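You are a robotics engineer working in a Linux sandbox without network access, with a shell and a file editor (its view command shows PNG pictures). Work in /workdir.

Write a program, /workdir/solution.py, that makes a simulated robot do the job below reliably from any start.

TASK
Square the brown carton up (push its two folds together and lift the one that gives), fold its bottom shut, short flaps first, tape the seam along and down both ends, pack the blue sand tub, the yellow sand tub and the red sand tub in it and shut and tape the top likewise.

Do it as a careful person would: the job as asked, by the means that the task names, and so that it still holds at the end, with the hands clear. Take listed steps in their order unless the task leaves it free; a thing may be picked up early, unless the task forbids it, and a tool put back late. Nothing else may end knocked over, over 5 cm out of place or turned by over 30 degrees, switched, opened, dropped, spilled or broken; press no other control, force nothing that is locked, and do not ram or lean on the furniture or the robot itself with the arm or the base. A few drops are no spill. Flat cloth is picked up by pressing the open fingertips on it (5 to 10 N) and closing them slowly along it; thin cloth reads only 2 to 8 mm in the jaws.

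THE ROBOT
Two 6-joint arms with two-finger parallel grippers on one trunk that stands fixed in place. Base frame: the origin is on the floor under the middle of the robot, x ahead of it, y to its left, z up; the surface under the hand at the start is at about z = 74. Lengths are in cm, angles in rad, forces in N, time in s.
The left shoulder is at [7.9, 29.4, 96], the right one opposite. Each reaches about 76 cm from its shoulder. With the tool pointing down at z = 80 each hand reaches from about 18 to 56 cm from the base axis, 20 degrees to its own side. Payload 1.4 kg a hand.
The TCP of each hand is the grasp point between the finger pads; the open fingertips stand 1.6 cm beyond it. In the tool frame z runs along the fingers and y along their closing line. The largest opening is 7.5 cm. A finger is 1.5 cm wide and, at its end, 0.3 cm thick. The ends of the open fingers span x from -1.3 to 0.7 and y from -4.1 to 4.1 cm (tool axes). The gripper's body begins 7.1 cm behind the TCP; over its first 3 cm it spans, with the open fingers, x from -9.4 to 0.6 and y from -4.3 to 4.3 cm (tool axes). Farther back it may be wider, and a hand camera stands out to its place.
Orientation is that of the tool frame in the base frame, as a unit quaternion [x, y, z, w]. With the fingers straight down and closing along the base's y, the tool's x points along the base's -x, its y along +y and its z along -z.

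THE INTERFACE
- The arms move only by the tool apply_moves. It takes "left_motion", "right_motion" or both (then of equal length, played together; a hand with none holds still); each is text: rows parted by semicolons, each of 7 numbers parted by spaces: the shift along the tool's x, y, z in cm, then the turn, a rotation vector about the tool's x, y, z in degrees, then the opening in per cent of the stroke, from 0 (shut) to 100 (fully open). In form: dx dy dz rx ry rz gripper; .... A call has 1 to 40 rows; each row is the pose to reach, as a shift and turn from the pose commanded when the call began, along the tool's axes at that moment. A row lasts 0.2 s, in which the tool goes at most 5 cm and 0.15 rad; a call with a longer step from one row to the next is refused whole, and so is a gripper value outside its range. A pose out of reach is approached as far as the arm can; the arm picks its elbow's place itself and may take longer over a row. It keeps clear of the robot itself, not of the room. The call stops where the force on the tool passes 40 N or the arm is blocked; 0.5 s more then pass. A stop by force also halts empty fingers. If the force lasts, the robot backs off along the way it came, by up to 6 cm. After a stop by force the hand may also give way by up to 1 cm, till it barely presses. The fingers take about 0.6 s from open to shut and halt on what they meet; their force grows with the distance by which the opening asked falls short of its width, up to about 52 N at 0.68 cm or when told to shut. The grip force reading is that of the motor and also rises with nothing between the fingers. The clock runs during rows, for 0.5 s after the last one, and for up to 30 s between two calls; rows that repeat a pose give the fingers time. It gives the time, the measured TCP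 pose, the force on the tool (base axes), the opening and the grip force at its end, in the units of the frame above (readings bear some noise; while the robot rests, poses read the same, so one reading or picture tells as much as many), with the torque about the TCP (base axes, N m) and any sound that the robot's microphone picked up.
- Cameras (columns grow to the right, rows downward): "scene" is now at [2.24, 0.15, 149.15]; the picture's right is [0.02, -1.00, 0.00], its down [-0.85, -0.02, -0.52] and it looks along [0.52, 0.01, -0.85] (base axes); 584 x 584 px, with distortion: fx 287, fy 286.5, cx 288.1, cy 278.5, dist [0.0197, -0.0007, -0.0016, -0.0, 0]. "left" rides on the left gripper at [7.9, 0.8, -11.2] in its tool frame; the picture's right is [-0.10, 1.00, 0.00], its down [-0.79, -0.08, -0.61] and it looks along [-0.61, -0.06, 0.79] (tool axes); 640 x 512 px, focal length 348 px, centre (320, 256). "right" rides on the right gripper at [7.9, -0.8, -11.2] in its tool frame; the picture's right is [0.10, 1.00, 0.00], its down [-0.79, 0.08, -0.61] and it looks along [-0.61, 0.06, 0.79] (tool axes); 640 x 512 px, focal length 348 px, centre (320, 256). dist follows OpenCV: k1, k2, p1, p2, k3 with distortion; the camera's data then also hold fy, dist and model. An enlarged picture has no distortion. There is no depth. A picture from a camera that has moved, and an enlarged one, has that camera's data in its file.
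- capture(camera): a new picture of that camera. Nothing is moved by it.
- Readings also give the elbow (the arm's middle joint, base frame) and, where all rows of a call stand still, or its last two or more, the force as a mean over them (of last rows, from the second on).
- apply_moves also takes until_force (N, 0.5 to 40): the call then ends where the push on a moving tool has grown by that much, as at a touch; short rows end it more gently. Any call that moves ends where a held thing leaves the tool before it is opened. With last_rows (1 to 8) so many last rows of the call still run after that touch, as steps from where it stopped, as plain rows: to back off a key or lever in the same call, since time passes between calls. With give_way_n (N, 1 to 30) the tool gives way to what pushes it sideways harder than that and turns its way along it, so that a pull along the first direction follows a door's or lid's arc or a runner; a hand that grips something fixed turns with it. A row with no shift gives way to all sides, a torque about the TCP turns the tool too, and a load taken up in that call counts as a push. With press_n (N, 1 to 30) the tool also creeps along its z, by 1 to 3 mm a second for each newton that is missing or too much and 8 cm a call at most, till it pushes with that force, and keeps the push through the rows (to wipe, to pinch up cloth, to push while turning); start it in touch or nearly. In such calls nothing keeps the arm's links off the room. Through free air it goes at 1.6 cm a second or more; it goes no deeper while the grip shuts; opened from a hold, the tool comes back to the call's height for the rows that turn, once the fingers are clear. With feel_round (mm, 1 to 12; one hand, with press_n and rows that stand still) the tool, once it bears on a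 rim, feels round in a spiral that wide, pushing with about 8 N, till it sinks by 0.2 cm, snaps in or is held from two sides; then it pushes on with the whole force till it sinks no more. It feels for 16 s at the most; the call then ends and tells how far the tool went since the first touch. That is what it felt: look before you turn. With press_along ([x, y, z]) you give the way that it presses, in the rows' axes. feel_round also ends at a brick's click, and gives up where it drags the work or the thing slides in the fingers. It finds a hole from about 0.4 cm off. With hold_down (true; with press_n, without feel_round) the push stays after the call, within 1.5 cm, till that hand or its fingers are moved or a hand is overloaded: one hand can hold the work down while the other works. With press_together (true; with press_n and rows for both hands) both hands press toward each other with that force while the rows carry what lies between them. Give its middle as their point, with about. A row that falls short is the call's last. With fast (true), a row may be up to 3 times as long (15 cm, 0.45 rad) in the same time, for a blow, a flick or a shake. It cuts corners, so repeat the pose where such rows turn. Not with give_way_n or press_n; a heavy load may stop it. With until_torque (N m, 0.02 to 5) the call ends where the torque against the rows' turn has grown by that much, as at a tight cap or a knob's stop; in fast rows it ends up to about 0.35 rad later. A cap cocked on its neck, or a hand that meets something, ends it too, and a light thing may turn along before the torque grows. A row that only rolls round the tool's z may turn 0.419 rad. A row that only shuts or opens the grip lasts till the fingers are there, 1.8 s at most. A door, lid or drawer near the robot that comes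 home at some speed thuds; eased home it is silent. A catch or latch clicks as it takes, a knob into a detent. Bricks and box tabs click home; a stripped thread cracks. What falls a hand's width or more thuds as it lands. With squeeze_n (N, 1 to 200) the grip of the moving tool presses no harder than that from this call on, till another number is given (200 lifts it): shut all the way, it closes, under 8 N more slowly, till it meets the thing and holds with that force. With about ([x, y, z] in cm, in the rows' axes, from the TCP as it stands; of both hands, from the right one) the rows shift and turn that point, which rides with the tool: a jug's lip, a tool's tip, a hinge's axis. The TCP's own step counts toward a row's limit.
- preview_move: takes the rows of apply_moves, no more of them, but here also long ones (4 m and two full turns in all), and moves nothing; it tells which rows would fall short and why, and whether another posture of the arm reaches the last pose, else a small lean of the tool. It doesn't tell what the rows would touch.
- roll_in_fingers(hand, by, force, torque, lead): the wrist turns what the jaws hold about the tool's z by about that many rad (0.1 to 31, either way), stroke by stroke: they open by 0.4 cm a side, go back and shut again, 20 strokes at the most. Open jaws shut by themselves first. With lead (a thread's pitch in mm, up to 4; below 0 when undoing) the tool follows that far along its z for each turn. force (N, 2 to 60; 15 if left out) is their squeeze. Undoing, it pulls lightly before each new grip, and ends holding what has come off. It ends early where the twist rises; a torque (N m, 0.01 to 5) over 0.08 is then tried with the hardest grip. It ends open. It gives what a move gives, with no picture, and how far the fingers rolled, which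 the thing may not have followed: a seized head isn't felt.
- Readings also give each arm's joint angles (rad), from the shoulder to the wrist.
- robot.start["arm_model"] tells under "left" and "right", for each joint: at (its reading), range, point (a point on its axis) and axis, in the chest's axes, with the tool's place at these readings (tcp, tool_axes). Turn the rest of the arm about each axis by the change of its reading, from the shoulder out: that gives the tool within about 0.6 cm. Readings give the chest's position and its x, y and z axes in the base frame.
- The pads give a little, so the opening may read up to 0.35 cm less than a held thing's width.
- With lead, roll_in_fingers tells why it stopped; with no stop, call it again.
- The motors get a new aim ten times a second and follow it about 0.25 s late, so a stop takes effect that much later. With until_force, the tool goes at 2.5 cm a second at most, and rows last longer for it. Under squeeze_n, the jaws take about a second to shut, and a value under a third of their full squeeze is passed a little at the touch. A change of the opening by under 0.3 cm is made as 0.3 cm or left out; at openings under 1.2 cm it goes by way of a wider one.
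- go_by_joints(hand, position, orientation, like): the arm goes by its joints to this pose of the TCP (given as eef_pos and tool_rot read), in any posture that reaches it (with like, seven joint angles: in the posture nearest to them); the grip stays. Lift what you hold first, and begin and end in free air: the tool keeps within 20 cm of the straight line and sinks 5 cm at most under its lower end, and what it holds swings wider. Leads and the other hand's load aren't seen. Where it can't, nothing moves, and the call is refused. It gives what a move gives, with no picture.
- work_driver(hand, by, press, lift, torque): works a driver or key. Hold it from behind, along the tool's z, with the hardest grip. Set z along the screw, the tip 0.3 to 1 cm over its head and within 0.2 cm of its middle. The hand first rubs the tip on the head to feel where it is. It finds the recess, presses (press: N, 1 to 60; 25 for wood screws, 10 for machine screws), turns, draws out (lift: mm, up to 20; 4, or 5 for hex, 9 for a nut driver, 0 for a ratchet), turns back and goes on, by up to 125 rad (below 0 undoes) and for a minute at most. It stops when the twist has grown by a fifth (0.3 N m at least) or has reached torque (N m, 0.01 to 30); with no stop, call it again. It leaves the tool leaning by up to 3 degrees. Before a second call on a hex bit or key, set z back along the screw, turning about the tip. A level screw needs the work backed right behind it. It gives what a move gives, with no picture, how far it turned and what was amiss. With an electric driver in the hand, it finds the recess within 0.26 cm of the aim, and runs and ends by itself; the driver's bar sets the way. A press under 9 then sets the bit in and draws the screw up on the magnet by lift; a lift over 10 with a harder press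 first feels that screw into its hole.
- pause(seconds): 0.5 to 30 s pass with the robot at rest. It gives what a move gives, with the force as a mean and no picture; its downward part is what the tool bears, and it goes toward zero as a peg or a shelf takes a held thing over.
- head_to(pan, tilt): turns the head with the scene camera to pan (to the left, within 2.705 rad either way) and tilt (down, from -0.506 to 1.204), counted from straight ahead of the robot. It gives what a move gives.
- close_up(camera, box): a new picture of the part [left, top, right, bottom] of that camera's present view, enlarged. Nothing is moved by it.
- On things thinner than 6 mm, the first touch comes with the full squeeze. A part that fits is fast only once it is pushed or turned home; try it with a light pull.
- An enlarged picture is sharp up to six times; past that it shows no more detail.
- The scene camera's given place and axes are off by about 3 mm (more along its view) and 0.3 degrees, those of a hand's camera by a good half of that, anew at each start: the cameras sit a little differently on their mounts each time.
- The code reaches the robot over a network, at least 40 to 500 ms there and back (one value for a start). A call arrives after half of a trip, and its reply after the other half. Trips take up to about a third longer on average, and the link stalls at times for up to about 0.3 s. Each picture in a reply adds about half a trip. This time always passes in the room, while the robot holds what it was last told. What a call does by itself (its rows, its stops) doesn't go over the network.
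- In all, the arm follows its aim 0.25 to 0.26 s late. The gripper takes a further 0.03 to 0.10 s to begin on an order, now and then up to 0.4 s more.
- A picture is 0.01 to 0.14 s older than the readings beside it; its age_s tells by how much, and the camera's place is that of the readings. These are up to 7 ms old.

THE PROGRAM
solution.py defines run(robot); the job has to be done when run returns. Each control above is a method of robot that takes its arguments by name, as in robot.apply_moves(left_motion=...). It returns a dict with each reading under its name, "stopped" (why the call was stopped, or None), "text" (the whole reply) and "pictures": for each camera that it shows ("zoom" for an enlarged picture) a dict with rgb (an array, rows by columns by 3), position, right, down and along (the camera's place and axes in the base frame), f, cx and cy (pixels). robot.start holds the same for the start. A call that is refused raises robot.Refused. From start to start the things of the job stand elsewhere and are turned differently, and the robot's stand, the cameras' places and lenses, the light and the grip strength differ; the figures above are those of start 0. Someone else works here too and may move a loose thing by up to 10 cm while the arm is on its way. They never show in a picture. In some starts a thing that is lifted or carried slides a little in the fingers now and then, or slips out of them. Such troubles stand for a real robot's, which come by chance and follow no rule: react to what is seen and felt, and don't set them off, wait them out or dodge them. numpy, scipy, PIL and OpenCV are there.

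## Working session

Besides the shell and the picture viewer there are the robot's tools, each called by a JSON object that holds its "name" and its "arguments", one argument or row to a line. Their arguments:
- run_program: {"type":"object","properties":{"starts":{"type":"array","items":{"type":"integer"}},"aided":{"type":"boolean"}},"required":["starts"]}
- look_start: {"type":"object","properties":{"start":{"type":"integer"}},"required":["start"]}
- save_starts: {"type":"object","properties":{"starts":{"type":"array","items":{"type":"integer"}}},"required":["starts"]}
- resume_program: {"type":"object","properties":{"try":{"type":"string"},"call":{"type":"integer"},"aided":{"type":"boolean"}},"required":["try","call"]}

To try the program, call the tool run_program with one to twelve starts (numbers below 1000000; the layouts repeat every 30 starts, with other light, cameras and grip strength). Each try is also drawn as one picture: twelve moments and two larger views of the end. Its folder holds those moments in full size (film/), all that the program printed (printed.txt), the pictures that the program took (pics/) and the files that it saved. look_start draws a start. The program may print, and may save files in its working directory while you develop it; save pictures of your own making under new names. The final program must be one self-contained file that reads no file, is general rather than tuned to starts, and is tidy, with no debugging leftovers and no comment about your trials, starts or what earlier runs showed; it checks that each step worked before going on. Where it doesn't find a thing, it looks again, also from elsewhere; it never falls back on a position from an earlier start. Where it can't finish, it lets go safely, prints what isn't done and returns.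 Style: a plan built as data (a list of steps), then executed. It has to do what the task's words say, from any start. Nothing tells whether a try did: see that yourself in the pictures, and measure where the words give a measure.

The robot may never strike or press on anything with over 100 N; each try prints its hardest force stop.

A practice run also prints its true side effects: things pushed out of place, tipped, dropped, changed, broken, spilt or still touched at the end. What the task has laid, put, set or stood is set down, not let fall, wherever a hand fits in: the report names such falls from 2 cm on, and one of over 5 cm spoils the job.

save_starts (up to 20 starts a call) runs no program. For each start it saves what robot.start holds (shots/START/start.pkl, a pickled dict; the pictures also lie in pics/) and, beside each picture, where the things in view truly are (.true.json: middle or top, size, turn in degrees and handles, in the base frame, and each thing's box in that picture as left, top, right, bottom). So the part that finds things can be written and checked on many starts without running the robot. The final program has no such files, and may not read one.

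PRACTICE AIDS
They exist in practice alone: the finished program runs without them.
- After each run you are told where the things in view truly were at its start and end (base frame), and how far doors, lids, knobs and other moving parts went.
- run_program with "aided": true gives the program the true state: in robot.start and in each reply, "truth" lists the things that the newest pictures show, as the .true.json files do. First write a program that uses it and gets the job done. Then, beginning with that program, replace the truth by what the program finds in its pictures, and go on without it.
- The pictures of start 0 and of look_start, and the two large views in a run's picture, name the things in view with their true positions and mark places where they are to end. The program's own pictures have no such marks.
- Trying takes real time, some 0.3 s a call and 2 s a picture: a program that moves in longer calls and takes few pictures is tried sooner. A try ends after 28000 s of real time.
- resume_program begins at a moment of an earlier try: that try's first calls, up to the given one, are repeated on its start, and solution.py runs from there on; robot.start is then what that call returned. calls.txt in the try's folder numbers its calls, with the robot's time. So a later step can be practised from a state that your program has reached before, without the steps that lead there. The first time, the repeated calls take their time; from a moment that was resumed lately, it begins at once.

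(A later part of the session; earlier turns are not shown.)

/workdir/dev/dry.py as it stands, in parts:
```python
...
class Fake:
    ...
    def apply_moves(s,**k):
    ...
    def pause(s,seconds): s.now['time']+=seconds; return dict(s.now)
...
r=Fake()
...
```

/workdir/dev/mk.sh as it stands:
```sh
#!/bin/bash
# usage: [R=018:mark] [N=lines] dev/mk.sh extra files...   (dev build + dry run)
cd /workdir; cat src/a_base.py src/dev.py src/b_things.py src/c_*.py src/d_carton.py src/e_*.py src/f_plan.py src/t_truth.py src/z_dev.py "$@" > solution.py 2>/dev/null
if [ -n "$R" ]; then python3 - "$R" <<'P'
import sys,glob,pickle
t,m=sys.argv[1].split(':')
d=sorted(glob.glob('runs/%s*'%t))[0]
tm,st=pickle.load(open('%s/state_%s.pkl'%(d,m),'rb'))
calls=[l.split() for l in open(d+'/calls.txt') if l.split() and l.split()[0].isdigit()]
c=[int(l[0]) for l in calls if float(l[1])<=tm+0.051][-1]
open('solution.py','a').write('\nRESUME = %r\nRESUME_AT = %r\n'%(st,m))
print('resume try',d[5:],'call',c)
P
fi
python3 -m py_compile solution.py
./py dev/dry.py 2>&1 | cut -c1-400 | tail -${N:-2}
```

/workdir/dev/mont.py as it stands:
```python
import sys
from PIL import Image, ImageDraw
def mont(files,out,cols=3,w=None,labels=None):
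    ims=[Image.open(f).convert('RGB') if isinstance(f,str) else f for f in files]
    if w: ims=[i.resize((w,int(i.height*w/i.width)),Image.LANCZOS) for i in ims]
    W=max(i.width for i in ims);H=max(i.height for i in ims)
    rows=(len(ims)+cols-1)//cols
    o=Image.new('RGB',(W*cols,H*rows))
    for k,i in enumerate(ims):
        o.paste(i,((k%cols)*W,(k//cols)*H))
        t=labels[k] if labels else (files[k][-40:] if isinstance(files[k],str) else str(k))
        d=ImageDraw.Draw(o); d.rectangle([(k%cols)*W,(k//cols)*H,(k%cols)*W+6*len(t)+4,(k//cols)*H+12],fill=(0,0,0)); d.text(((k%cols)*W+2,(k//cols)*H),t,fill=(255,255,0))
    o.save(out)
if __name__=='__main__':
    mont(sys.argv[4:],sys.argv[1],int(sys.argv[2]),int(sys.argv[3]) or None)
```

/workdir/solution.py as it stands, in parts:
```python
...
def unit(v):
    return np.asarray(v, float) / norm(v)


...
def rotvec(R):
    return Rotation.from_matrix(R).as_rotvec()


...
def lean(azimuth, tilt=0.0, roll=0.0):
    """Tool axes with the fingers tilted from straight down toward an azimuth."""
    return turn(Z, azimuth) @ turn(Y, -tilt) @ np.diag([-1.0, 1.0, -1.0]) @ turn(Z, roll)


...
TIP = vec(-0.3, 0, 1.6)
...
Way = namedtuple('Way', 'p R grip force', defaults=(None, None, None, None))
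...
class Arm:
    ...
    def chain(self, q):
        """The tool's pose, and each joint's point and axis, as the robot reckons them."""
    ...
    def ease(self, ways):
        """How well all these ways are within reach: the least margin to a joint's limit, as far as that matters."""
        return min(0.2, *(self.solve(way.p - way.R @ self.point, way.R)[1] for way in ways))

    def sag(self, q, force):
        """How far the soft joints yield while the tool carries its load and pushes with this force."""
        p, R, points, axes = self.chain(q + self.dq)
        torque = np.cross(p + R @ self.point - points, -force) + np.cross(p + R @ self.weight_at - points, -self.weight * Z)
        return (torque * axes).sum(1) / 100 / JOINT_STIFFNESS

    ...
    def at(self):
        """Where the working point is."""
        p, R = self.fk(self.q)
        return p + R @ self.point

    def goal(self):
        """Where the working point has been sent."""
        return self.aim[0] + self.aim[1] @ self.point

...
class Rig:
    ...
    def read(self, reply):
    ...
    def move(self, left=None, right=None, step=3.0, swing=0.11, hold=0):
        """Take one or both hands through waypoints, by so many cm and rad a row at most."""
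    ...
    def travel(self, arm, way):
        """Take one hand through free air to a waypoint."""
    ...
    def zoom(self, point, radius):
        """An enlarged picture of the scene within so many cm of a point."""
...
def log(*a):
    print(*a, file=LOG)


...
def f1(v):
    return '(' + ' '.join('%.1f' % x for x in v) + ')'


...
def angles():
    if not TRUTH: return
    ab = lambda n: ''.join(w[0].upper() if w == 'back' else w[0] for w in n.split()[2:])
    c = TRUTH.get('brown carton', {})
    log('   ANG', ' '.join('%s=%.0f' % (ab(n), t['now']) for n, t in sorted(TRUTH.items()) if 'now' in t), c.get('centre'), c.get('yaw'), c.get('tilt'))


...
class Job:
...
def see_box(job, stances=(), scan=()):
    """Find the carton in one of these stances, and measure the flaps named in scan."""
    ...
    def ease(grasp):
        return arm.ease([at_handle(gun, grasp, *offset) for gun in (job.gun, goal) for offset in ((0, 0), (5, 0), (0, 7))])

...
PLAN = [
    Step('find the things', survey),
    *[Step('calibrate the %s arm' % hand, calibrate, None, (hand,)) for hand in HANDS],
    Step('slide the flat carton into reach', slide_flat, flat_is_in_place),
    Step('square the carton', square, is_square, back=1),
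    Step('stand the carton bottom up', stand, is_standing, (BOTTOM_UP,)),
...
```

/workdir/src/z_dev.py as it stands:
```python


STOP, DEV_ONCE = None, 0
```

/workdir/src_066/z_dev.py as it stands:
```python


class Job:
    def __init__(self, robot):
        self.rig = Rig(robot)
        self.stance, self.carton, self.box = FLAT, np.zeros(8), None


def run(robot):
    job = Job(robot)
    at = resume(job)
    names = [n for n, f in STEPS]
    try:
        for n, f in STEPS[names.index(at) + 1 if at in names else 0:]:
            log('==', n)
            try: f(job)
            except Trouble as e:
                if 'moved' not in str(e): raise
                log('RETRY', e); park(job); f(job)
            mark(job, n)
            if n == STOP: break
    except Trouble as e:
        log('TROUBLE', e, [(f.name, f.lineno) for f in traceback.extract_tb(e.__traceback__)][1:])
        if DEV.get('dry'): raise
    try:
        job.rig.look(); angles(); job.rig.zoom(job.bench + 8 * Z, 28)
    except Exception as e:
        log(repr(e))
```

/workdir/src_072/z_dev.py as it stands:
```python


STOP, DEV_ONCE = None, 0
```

View /workdir/tmp/m.png

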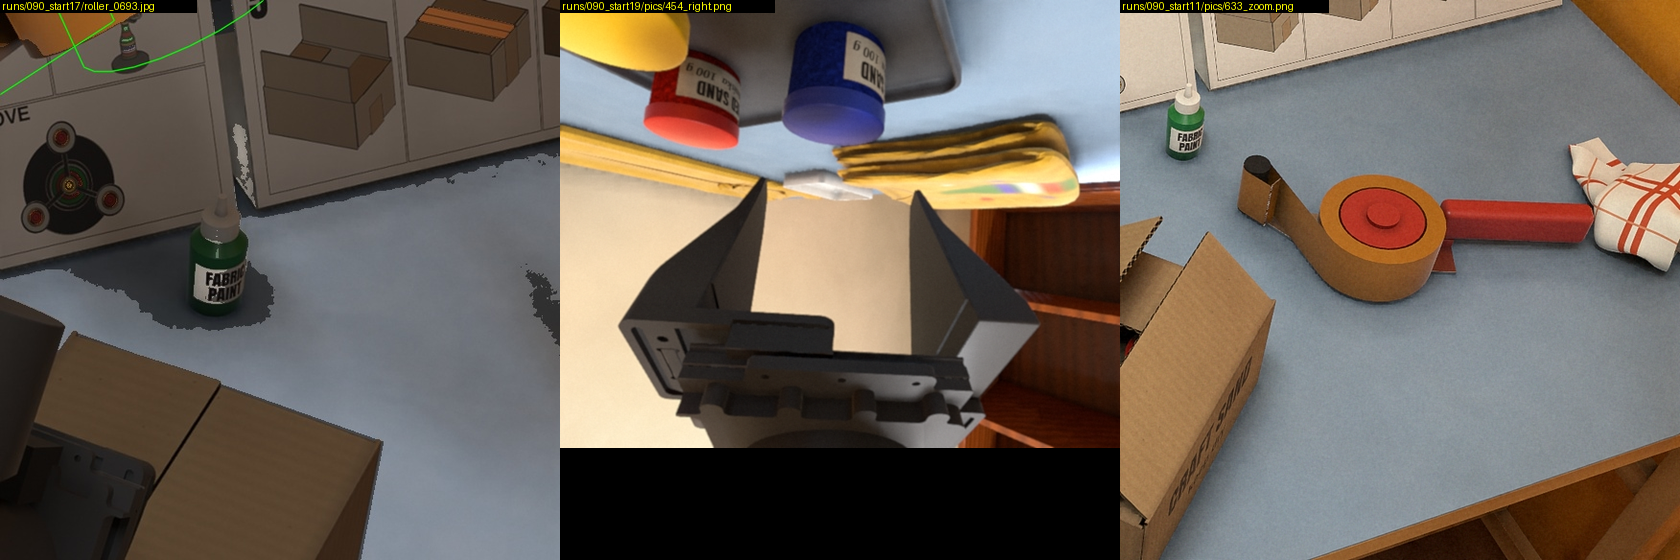

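```bash
cd /workdir && ls runs/090_start17/pics | grep png | sed -n '/^29[0-9]\|^30[0-9]\|^31[0-9]/p' | tr '\n' ' '; grep -n '^t6[6-9]\|RENEW' runs/090_start17/log.txt | sed -n '1,40p' | cut -c1-200 | tail -22; sed -n '255,275p' runs/090_start17/calls.txt | tr '\n' ';'
```

```text
290_scene.png 291_zoom.png 293_right.png 298_zoom.png 303_scene.png 304_zoom.png 308_zoom.png 309_zoom.png 3:   RENEW left (-0.0 0.0 0.0) 
5:   RENEW right (-0.0 -0.1 -0.1) 
261:t661 r (49.8 -56.5 76.6) e(-0.0 -0.1 0.4) w6.0 
262:t663 r (49.8 -56.5 76.6) e(-0.2 0.1 -0.0) w2.2 
263:t664 r (49.8 -56.5 80.6) e(0.1 0.2 -0.0) w2.2 
264:t672 l (45.5 -17.3 99.7) e(-0.2 0.4 0.3) w7.5 
267:t674 l (45.5 -17.3 95.9) e(0.1 -0.0 0.8) w7.5 
268:t678 l (45.9 -17.7 92.1) e(1.5 -2.3 3.9) F(2.9 -3.0 -12.0)lag 12.7*0.70 w3.0 stopped in row 11 (left hand): the arm was blocked (hand on something outside); the commanded pose is now the measured 
269:t680 l (45.9 -17.7 92.1) e(1.2 -1.2 3.3) F(2.9 -3.0 -12.0)lag 10.3*0.55 w3.0 r (49.8 -56.5 80.6) e(-1.0 -0.4 -2.2) w2.2 stopped in row 3 (left hand): the arm was blocked (hand on something outside
270:t682 l (45.9 -17.7 92.1) e(-0.1 0.2 0.9) F(2.9 -3.0 -12.0)lag 6.2*0.40 w3.0 r (49.8 -56.5 80.6) e(-0.3 0.1 -0.9) w2.2 
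274:t691 r (62.3 -34.9 90.0) e(-0.7 -0.1 -1.1) w2.2 
275:   RENEW right (-0.6 -0.1 -0.9) 
280:t699 l (44.8 -16.3 97.0) e(-0.3 0.7 -1.4) w3.0 
284:   RENEW left (0.0 0.1 0.1) 
255 658.9 s capture;256 660.8 s apply_moves;257 662.8 s apply_moves;258 664.5 s apply_moves;259 671.9 s apply_moves;260 672.3 s close_up;261 674.5 s apply_moves;262 678.2 s apply_moves;263 680.4 s apply_moves;264 682.0 s apply_moves;265 682.5 s capture;266 683.2 s close_up;267 691.2 s apply_moves;268 692.5 s go_by_joints;269 693.9 s pause;270 694.3 s close_up;271 695.3 s close_up;272 698.7 s apply_moves;273 700.0 s apply_moves;274 701.4 s apply_moves;275 707.8 s apply_moves;
```

```bash
cd /workdir && ./py dev/mont.py tmp/m.png 2 700 runs/090_start17/pics/303_scene.png runs/090_start17/pics/309_zoom.png; sed -n '276,300p' runs/090_start17/log.txt | cut -c1-140
```

```text
   ROLLER (-61.9 -0.0 0.1) misfit 0.25
TROUBLE the tape gun has slipped in the fingers [('tape', 2086), ('see_roller', 2014)]
   BENT 0
   ANG Bbf=89 Btf=1 Bw=92 fbf=88 ftf=0 lbf=90 ltf=0 lw=88 rbf=91 rtf=0 rw=88 [45.1, -27.8, 86.6] -47.0 90
t699 l (44.8 -16.3 97.0) e(-0.3 0.7 -1.4) w3.0 
t700 l (44.0 -15.4 99.2) e(-0.6 1.1 -2.8) w3.0 
t701 l (43.2 -14.6 101.4) e(-0.6 0.9 -2.8) w3.0 
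t708 l (22.0 42.0 97.0) e(-0.4 1.1 3.8) w3.0 
   RENEW left (0.0 0.1 0.1) 
t718 r (49.6 -56.3 81.6) e(2.0 -0.0 3.0) w2.2 
t720 r (49.6 -56.3 77.1) e(1.4 0.1 3.2) w2.2 
   F r miss (-1.5 0.2 -3.4) extra (0.0 0.0 0.0)
   F r miss (-1.4 0.3 -2.9) extra (0.0 0.0 -2.7)
t724 r (51.0 -56.7 79.2) e(0.1 0.2 0.1) w6.0 
t725 r (48.5 -57.8 83.4) e(0.2 -0.0 -0.2) w6.0 
t731 r (20.0 -50.0 97.0) e(-0.0 0.1 -0.1) w6.0 
   BOX bottom up (50.7 -22.7 133.4 89.2 50.0 50.0 90.0 90.0) misfit 0.04 err (-0.1 -0.0 0.0) yaw 0.1 skew 89
   ANG Bbf=52 Btf=1 Bw=92 fbf=52 ftf=0 lbf=88 ltf=0 lw=88 rbf=91 rtf=0 rw=88 [45.1, -27.8, 86.6] -47.0 90
   COVER [-78. -14.  -5.  -1.]
   COVER [-2. -1. -0.  1.]
   BOX bottom up (50.8 -22.7 133.4 89.1 48.0 52.0 90.0 90.0) misfit 0.05 err (-0.0 -0.1 0.0) yaw 0.1 skew 89
   ANG Bbf=52 Btf=1 Bw=92 fbf=52 ftf=0 lbf=88 ltf=0 lw=88 rbf=91 rtf=0 rw=88 [45.1, -27.8, 86.6] -47.0 90
FAILED 12 tape the bottom
== 10 lay the gun ready for the bottom
   GUN 56.8 -45.6 yaw 50.9 misfit 0.08
```

View /workdir/tmp/m.png

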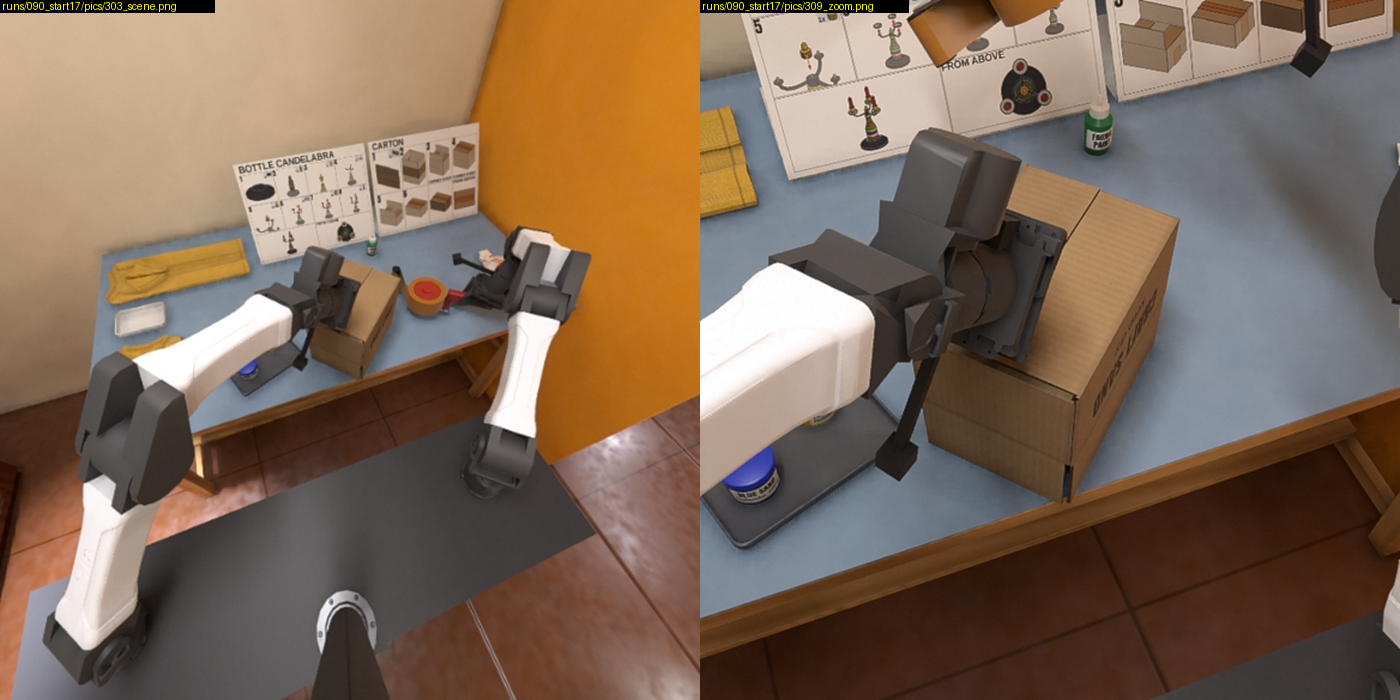

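```bash
cd /workdir && grep -l press_n runs/*/solution.py | tr '\n' ' '; cat > tmp/x.py <<'E'
STOP, DEV_ONCE = 12, 1
def tape(job):
    rig, box = job.rig, see_box(job)
    robot=rig.robot; arm=rig.left
    spot, slant = box.rim + 7.5 * box.s, -Z - 0.35 * box.s
    rig.left.point = TIP
    hovers = [Way(spot + 8 * Z, lean(box.yaw - 180, tilt), 100) for tilt in range(41, 66, 2)]
    rig.travel(rig.left, max(hovers, key=lambda way: min(0.15, rig.left.ease([way]))))
    rig.move(left=Way(spot + 4.2 * Z), step=1.5)
    rig.move(left=[Way(spot + 3.4 * Z, None, 80, 3 * slant), Way(spot + 2.1 * Z - 0.3 * box.s, None, 54, 4.5 * slant),
                   Way(spot + 0.4 * Z - 0.6 * box.s, None, 40, 4.5 * slant)], step=1)
    def show(tag,r):
        rig.read(r)
        log(tag,'t',r['time'],'e',f1(arm.at()-arm.goal()),'F',r.get('left_ft_force'),'w',r.get('left_width'),r['stopped'],[l for l in r['text'].split('\n') if not l.startswith(('time','left_','right_','chest','head','truth'))])
        rig.zoom(box.rim,20); angles()
    show('ff',robot.pause(seconds=0.5))
    p0,R=arm.command
    q=arm.q
    d=arm.chain(q-arm.sag(q,-12*Z-3*box.s))[0]-arm.chain(q)[0]
    log('dir',f1(d))
    show('press',robot.apply_moves(left_motion=';'.join(['0 0 0 0 0 0 40']*20),press_n=12,press_along=(R.T@unit(d)).tolist(),hold_down=True))
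    show('pause',robot.pause(seconds=3))
    rig.move(right=Way(rig.right.goal()+3*Z))
    show('right moved',robot.pause(seconds=1))
    show('press2',robot.apply_moves(left_motion=';'.join(['0 0 0 0 0 0 40']*20),press_n=16,press_along=(R.T@unit(d)).tolist(),hold_down=True))
    show('pause',robot.pause(seconds=3))
    up=R.T@Z
    show('up2',robot.apply_moves(left_motion='%.2f %.2f %.2f 0 0 0 40'%tuple(2*up)))
    show('up4',robot.apply_moves(left_motion='%.2f %.2f %.2f 0 0 0 40'%tuple(4*up)))
    show('up4',robot.apply_moves(left_motion='%.2f %.2f %.2f 0 0 0 40'%tuple(4*up)))
    show('up4',robot.apply_moves(left_motion='%.2f %.2f %.2f 0 0 0 40'%tuple(4*up)))
    show('up4',robot.apply_moves(left_motion='%.2f %.2f %.2f 0 0 0 40'%tuple(4*up)))
    log('cmd before',f1(p0),'now measured',f1(arm.chain(arm.q)[0]),np.round(np.degrees(rotvec(arm.chain(arm.q)[1]@R.T)),1))
PLAN[12]=PLAN[12]._replace(action=tape,check=None)
E
R=090_start17:11 dev/mk.sh tmp/x.py | head -1
```

```text
runs/005_start0/solution.py runs/006_start28/solution.py runs/007_start0/solution.py runs/007_start1/solution.py runs/007_start10/solution.py runs/007_start11/solution.py runs/007_start2/solution.py runs/007_start3/solution.py runs/007_start4/solution.py runs/007_start5/solution.py runs/007_start6/solution.py runs/007_start7/solution.py runs/007_start8/solution.py runs/007_start9/solution.py runs/008_start28/solution.py runs/009_start28/solution.py runs/009_start3/solution.py runs/009_start5/solution.py runs/010_start28/solution.py runs/011_start28/solution.py runs/012_start28/solution.py runs/013_start28/solution.py runs/014_start28/solution.py runs/015_start28/solution.py runs/016_start28/solution.py runs/017_start28/solution.py runs/018_start28/solution.py runs/019_start28/solution.py runs/020_start28/solution.py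 runs/021_start28/solution.py runs/022_start28/solution.py runs/023_start28/solution.py runs/024_start28/solution.py runs/025_start28/solution.py runs/026_start28/solution.py runs/027_start28/solution.py runs/028_start28/solution.py runs/029_start28/solution.py runs/030_start28/solution.py runs/031_start28/solution.py runs/032_start28/solution.py runs/033_start28/solution.py runs/034_start28/solution.py runs/035_start28/solution.py runs/036_start28/solution.py runs/084_start14/solution.py runs/085_start14/solution.py runs/086_start17/solution.py runs/087_start17/solution.py runs/087_start5/solution.py resume try 090_start17 call 334
```

```bash
cd /workdir && for r in 084_start14 085_start14 086_start17; do echo "### $r"; grep -n 'press_n' runs/$r/solution.py | cut -c1-220; cut -c1-230 runs/$r/log.txt | grep -v 'BOX\|GUN\|SEEN\|RENEW' | tail -14; done
```

```text
### 084_start14
2315:        r = rig.read(robot.apply_moves(left_motion=';'.join(['0 0 0 0 0 0 0'] * 20), press_n=G * 0.85, press_along=d.tolist(), hold_down=True))
   {'give_way_n': 30} n14 dt3.9 lag 16.4 ang 0.45 [-0.    0.11  0.06  0.28  0.04 -0.06] F [-0.4, -0.3, 0.1] stopped in row 14 (lef
       (0.0 -0.3 0.6) ["left joints allow a turn about the tool's z of: [3.491, -0.698]", 'stops so far: 5', 'stopped in row 14 (left hand): the arm was blocked; the commanded pose is now the measured one']
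   {'until_force': 40} n14 dt9.1 lag 16.3 ang 0.46 [ 0.    0.1   0.06  0.29  0.05 -0.06] F [-0.7, 1.0, 0.6] stopped in row 14 (lef
       (0.1 -0.3 0.5) ["left joints allow a turn about the tool's z of: [3.491, -0.698]", 'stops so far: 6', 'stopped in row 14 (left hand): the arm was blocked; the commanded pose is now the measured one']
   {'fast': True} n14 dt3.9 lag 16.4 ang 0.45 [-0.    0.11  0.07  0.27  0.05 -0.05] F [-0.9, 1.3, -1.2] stopped in row 14 (lef
       (0.0 -0.3 0.6) ["left joints allow a turn about the tool's z of: [3.491, -0.698]", 'stops so far: 7', 'stopped in row 14 (left hand): the arm was blocked; the commanded pose is now the measured one']
   {'until_torque': 5} n14 dt3.9 lag 16.4 ang 0.46 [-0.    0.11  0.05  0.3   0.04 -0.06] F [-0.4, -0.8, -0.1] stopped in row 14 (lef
       (-0.1 -0.4 0.6) ["left joints allow a turn about the tool's z of: [3.491, -0.698]", 'stops so far: 8', 'stopped in row 14 (left hand): the arm was blocked; the commanded pose is now the measured one']
   pre lag 7.2 ang 0.19 [-0.    0.05  0.03  0.1   0.02 -0.02] F [0.8, -0.1, 6.2] 
   press lag 6.7 ang 0.31 [ 0.    0.02 -0.07  0.35  0.04 -0.03] F [-3.6, 4.9, 13.8] 
       (-0.4 0.1 -0.4) ["left joints allow a turn about the tool's z of: [3.491, -0.698]", 'stops so far: 8']
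   pause lag 6.5 ang 0.34 [ 0.01  0.01 -0.08  0.41  0.04 -0.03] F [-1.0, 1.4, 11.1] 
   other lag 6.5 ang 0.35 [ 0.01  0.01 -0.09  0.43  0.05 -0.03] F [-1.1, 2.0, 11.5] 
       after (-2.0 2.3 -4.9)
### 085_start14
2302:        for kw in (dict(press_n=G), dict(press_n=G, hold_down=True), dict(press_n=G - 3, hold_down=True)):
POSE 44 -24 55 (44.0 -24.0 76.0) [ 0.88  1.13  1.35 -0.31  1.5   1.35]
   {'press_n': 13} n2 dt1.5 lag 16.0 ang 0.44 [ 0.    0.1   0.06  0.27  0.06 -0.05] F [-2.9, 2.0, 1.3] stopped in row 2 (left
       (-0.1 -0.2 0.2) ['stops so far: 1', 'stopped in row 2 (left hand): the arm was blocked; the commanded pose is now the measured one']
   {'press_n': 13, 'hold_down': True} n2 dt1.5 lag 15.9 ang 0.44 [-0.    0.1   0.06  0.28  0.05 -0.05] F [-3.1, 3.9, 1.6] stopped in row 2 (left
       (-0.2 -0.2 0.1) ['stops so far: 2', 'stopped in row 2 (left hand): the arm was blocked; the commanded pose is now the measured one']
   {'press_n': 10, 'hold_down': True} n2 dt1.5 lag 16.0 ang 0.45 [-0.    0.11  0.05  0.29  0.05 -0.05] F [-1.7, 3.0, 0.3] stopped in row 2 (left
       (-0.2 -0.2 0.2) ['stops so far: 3', 'stopped in row 2 (left hand): the arm was blocked; the commanded pose is now the measured one']
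POSE 44 -24 42 (44.0 -24.0 76.2) [0.96 1.28 0.75 0.37 1.57 0.  ]
   {'press_n': 13} n2 dt1.5 lag 13.6 ang 0.37 [-0.    0.1   0.07  0.2  -0.   -0.  ] F [-0.9, 0.9, 0.4] stopped in row 2 (left
       (0.2 -0.5 0.4) ['stops so far: 4', 'stopped in row 2 (left hand): the arm was blocked (hand on something outside); the commanded pose is now the measured one']
   {'press_n': 13, 'hold_down': True} n2 dt1.5 lag 13.6 ang 0.37 [-0.    0.11  0.07  0.2  -0.    0.  ] F [-0.5, -0.7, -0.1] stopped in row 2 (left
       (0.2 -0.4 0.4) ['stops so far: 5', 'stopped in row 2 (left hand): the arm was blocked (hand on something outside); the commanded pose is now the measured one']
   {'press_n': 10, 'hold_down': True} n2 dt1.5 lag 13.7 ang 0.38 [-0.    0.11  0.06  0.21  0.   -0.  ] F [1.5, -0.2, 0.1] stopped in row 2 (left
       (0.1 -0.6 0.5) ['stops so far: 6', 'stopped in row 2 (left hand): the arm was blocked (hand on something outside); the commanded pose is now the measured one']
### 086_start17
2290:        r = rig.read(robot.apply_moves(left_motion=txt, press_n=30, press_along=(way @ R0).tolist()))
   G13 n10 dt3.5 lag 14.7 ang 0.37 [ 0.    0.11  0.07  0.18  0.04 -0.05] F [1.3, -2.0, -0.7] stopped in row 10 (lef
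       (0.1 -0.1 0.8) [0.01 0.02 0.01] ['stops so far: 3', 'stopped in row 10 (left hand): the arm was blocked (hand on something outside); the commanded pose is now the measured one']
   G13 n30 dt7.5 lag 13.9 ang 0.40 [ 0.    0.13 -0.02  0.29  0.03 -0.05] F [1.3, -0.9, -0.7] stopped in row 30 (lef
       (-0.4 0.7 0.4) [-0.02 -0.    0.02] ['stops so far: 4', 'stopped in row 30 (left hand): the arm was blocked; the commanded pose is now the measured one']
   free (-0.3 0.1 -0.5)
POSE 46 -20 42 (46.0 -20.0 73.4) [ 0.89  1.21  1.    0.2   1.57 -0.  ]
   G10 n20 dt5.4 lag 10.4 ang 0.30 [-0.    0.1   0.    0.2   0.   -0.01] F [3.2, -3.1, -1.7] stopped in row 20 (lef
       (0.1 -0.3 0.4) [-0.03 -0.02  0.  ] ['stops so far: 5', 'stopped in row 20 (left hand): the arm was blocked (hand on something outside); the commanded pose is now the measured one']
   G13 n20 dt5.4 lag 13.6 ang 0.41 [ 0.    0.13 -0.01  0.29  0.   -0.01] F [2.5, -2.7, -2.0] stopped in row 20 (lef
       (0.4 -0.5 0.6) [-0.05 -0.04  0.01] ['stops so far: 6', 'stopped in row 20 (left hand): the arm was blocked (hand on something outside); the commanded pose is now the measured one']
   G13 n10 dt3.4 lag 13.4 ang 0.34 [ 0.    0.08  0.12  0.13 -0.01 -0.01] F [3.2, -4.4, 0.0] stopped in row 10 (lef
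       (0.3 -0.2 0.4) [0.01 0.01 0.01] ['stops so far: 7', 'stopped in row 10 (left hand): the arm was blocked (hand on something outside); the commanded pose is now the measured one']
   G13 n30 dt7.4 lag 13.4 ang 0.41 [ 0.    0.14 -0.03  0.31 -0.01 -0.01] F [2.0, -1.6, -1.2] stopped in row 30 (lef
       (0.4 -0.3 0.5) [-0.05 -0.04  0.01] ['stops so far: 8', 'stopped in row 30 (left hand): the arm was blocked (hand on something outside); the commanded pose is now the measured one']
```

{"name": "resume_program", "arguments": {
  "try": "090_start17",
  "call": 334,
  "aided": true
}}

```text
start 17: the program ran to its end; ended at 881 s after 30 calls; force stops 0; side effects: none; picture: runs/091_start17/film.png
truly, at the start (base frame, cm): blue sand tub middle [49.8, 7.0, 76.5], turned -88.0 degrees; brown carton inside top [49.9, -22.3, 81.8], turned -105.0 degrees; yellow sand tub middle [55.7, -0.9, 76.5], turned -51.0 degrees; red sand tub middle [58.8, 8.5, 76.5], turned -81.0 degrees; brown carton left bottom flap middle [47.0, -17.9, 74.8], turned to 0.0 degrees (shut 90.0, open 0.0); brown carton front bottom flap middle [45.7, -21.2, 74.2], turned to 0.0 degrees (shut 90.0, open 0.0); brown carton back bottom flap middle [41.7, -35.6, 75.1], turned to 0.0 degrees (shut 90.0, open 0.0); brown carton left wall middle [55.2, -20.1, 74.8], turned to 2.0 degrees (shut 90.0, open 0.0); brown carton back wall middle [50.3, -38.0, 75.1], turned to 178.0 degrees (shut 90.0, open 0.0); folded yellow t-shirt middle [56.8, 30.8, 77.1], turned -89.0 degrees; folded yellow t-shirt middle [57.9, 30.1, 75.0], turned -91.0 degrees; order tray middle [55.2, 4.0, 74.6], turned -69.0 degrees; brown carton left top flap middle [63.3, -22.3, 74.8], turned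 to 0.0 degrees (shut 90.0, open 0.0); brown carton front top flap middle [62.8, -25.8, 74.2], turned to 0.0 degrees (shut 90.0, open 0.0)
truly, at the end (base frame, cm): brown carton middle [44.0, -26.7, 86.6], turned -48.0 degrees; blue sand tub middle [49.8, 7.0, 76.5], turned -88.0 degrees; yellow sand tub middle [56.2, -0.1, 76.5], turned -51.0 degrees; red sand tub middle [58.8, 8.5, 76.5], turned -81.0 degrees; brown carton left bottom flap middle [44.7, -16.3, 91.5], turned to 88.0 degrees (shut 90.0, open 0.0); brown carton front bottom flap middle [46.2, -24.7, 94.1], turned to 52.1 degrees (shut 90.0, open 0.0); brown carton back bottom flap middle [53.3, -18.6, 94.0], turned to 52.5 degrees (shut 90.0, open 0.0); brown carton left wall middle [42.2, -13.4, 86.6], turned to 88.7 degrees (shut 90.0, open 0.0); brown carton back wall middle [55.5, -16.6, 86.6], turned to 91.3 degrees (shut 90.0, open 0.0); brown carton right bottom flap middle [54.8, -27.1, 91.3], turned to 90.6 degrees (shut 90.0, open 0.0); brown carton left top flap middle [42.2, -13.4, 78.2], turned to 0.0 degrees (shut 90.0, open 0.0); brown carton right wall middle [57.3, -29.9, 86.6], turned to 88.7 degrees (shut 90.0, open 0.0); brown carton front top flap middle [44.0, -26.7, 77.8], turned to 0.7 degrees (shut 90.0, open 0.0); brown carton back top flap middle [55.5, -16.7, 77.8], turned to 1.2 degrees (shut 90.0, open 0.0); brown carton right top flap middle [57.3, -29.9, 78.2], turned to 0.0 degrees (shut 90.0, open 0.0); order tray middle [55.2, 4.0, 74.6], turned -69.0 degrees
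truly, parts that move: brown carton left bottom flap turns from 90 (shut) to 0 (open) degrees: 0 at the start, -0.6 to 141.4 on the way, 88 at the end; brown carton front bottom flap turns from 90 (shut) to 0 (open) degrees: 0 at the start, -35 to 88.4 on the way, 52.1 at the end; brown carton back bottom flap turns from 90 (shut) to 0 (open) degrees: 0 at the start, -20.3 to 88.6 on the way, 52.5 at the end; brown carton left wall turns from 90 (shut) to 0 (open) degrees: 2 at the start, 2 to 135 on the way, 88.7 at the end; brown carton back wall turns from 90 (shut) to 0 (open) degrees: 178 at the start, 45 to 178 on the way, 91.3 at the end; brown carton left top flap turns from 90 (shut) to 0 (open) degrees: 0 at the start, 0 to 0 on the way, 0 at the end; brown carton front top flap turns from 90 (shut) to 0 (open) degrees: 0 at the start, -1.6 to 5 on the way, 0.7 at the end; brown carton back top flap turns from 90 (shut) to 0 (open) degrees: 0 at the start, -0.1 to 4 on the way, 1.2 at the end
```

```bash
cd /workdir && cut -c1-200 runs/091_start17/log.txt | grep -v 'BOX\|GUN\|SEEN\|RENEW' | sed "s/\"left joints allow[^\"]*\"//; s/\"right joints allow[^\"]*\"//; s/ Btf.*fbf/ fbf/; s/ftf.*\[/[/"; grep -h 'F(.* -12.0)lag' runs/090_start*/log.txt | grep -o 'F(.*\*[0-9.]*' | sed 's/F(\(-\?0.0\)[^)]*)/A/; s/F([^)]*)/H/' | tr '\n' ' '
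```

```text
== 12 tape the bottom
   ANG fbf=52 [45.0, -27.8, 86.6] -47.0 90
t840 l (45.6 -17.2 99.7) e(-0.2 0.2 0.2) w7.5 
t841 l (45.6 -17.2 95.9) e(-0.0 -0.1 0.4) w7.5 
t844 l (46.0 -17.6 92.1) e(0.6 -0.8 1.9) F(1.1 -1.1 -4.5)lag 7.3*1.00 w3.0 
ff t 845.5 e (0.6 -0.8 1.9) F [-0.2, 1.0, 5.3] w 3.02 None ['stops so far: 2']
   ANG Bbf=79 fbf=78 [45.0, -27.8, 86.6] -47.0 90
dir (-3.7 4.1 -9.2)
press t 851.7 e (1.3 -1.7 3.4) F [-0.4, 0.0, 1.1] w 3.02 stopped in row 20 (left hand): the arm was blocked (hand on something outside); the commanded pose is now the measured one ["left joints allow 
   ANG Bbf=69 fbf=66 [45.0, -27.8, 86.6] -47.0 90
pause t 856.4 e (1.3 -1.7 3.4) F [-0.3, -0.1, 1.2] w 3.02 None ['stops so far: 3']
   ANG Bbf=69 fbf=66 [45.0, -27.8, 86.7] -47.0 90
t858 r (20.0 -50.0 100.0) e(0.1 0.3 -0.1) w6.0 
right moved t 860.2 e (1.3 -1.7 3.4) F [-0.2, 0.2, 1.1] w 3.02 None ['stops so far: 3']
   ANG Bbf=69 fbf=66 [45.0, -27.8, 86.7] -47.0 90
press2 t 866.3 e (1.9 -2.1 3.7) F [-0.3, 0.2, 0.4] w 3.02 stopped in row 20 (left hand): the arm was blocked (hand on something outside); the commanded pose is now the measured one ["left joints allow
   ANG Bbf=67 fbf=65 [45.1, -28.0, 86.6] -47.0 90
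pause t 870.8 e (1.9 -2.1 3.7) F [-0.1, 0.5, 1.4] w 3.02 None ['stops so far: 4']
   ANG Bbf=67 fbf=65 [45.1, -28.0, 86.6] -47.0 90
up2 t 872.7 e (1.0 -1.2 4.3) F [7.1, -6.9, -0.5] w 3.02 None [, 'stops so far: 4']
   ANG Bbf=63 fbf=61 [44.4, -27.2, 86.6] -47.0 90
up4 t 874.6 e (-0.4 0.7 6.4) F [4.2, -5.2, -0.7] w 3.02 None [, 'stops so far: 4']
   ANG Bbf=52 fbf=52 [44.0, -26.7, 86.6] -48.0 90
up4 t 876.4 e (-1.9 2.3 10.2) F [5.2, -5.1, -0.2] w 3.02 None [, 'stops so far: 4']
   ANG Bbf=52 fbf=52 [44.0, -26.7, 86.6] -48.0 90
up4 t 878.2 e (-3.2 3.8 13.3) F [1.4, -0.1, -1.7] w 3.02 None [, 'stops so far: 4']
   ANG Bbf=52 fbf=52 [44.0, -26.7, 86.6] -48.0 90
up4 t 880.1 e (-4.7 5.4 16.7) F [-1.5, 2.1, -3.2] w 3.02 None [, 'stops so far: 4']
   ANG Bbf=52 fbf=52 [44.0, -26.7, 86.6] -48.0 90
cmd before (45.1 -14.2 88.2) now measured (41.9 -10.4 106.4) [-23.3 -20.7   0. ]
MARK 12 880.1
Hlag 6.3*1.00 Alag 7.7*1.00 Hlag 6.2*1.00 Alag 7.7*1.00 Hlag 7.4*1.00 Alag 8.3*1.00 Hlag 7.3*1.00 Hlag 7.4*1.00 Alag 8.6*1.00 Hlag 7.4*1.00 Alag 8.6*1.00 Hlag 12.7*0.70 Hlag 10.3*0.55 Hlag 6.2*0.40 Hlag 7.3*0.40 Hlag 7.3*0.40 Hlag 7.8*1.00 Alag 8.3*1.00 Hlag 9.7*1.00 Hlag 9.1*1.00 Alag 7.6*0.85 Hlag 8.4*1.00 Alag 8.6*0.90 Hlag 6.9*1.00 Alag 7.8*1.00 Hlag 6.9*1.00 Alag 7.8*1.00 Hlag 6.3*1.00 Alag 7.7*1.00 Hlag 6.3*1.00 Alag 7.7*1.00 
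```

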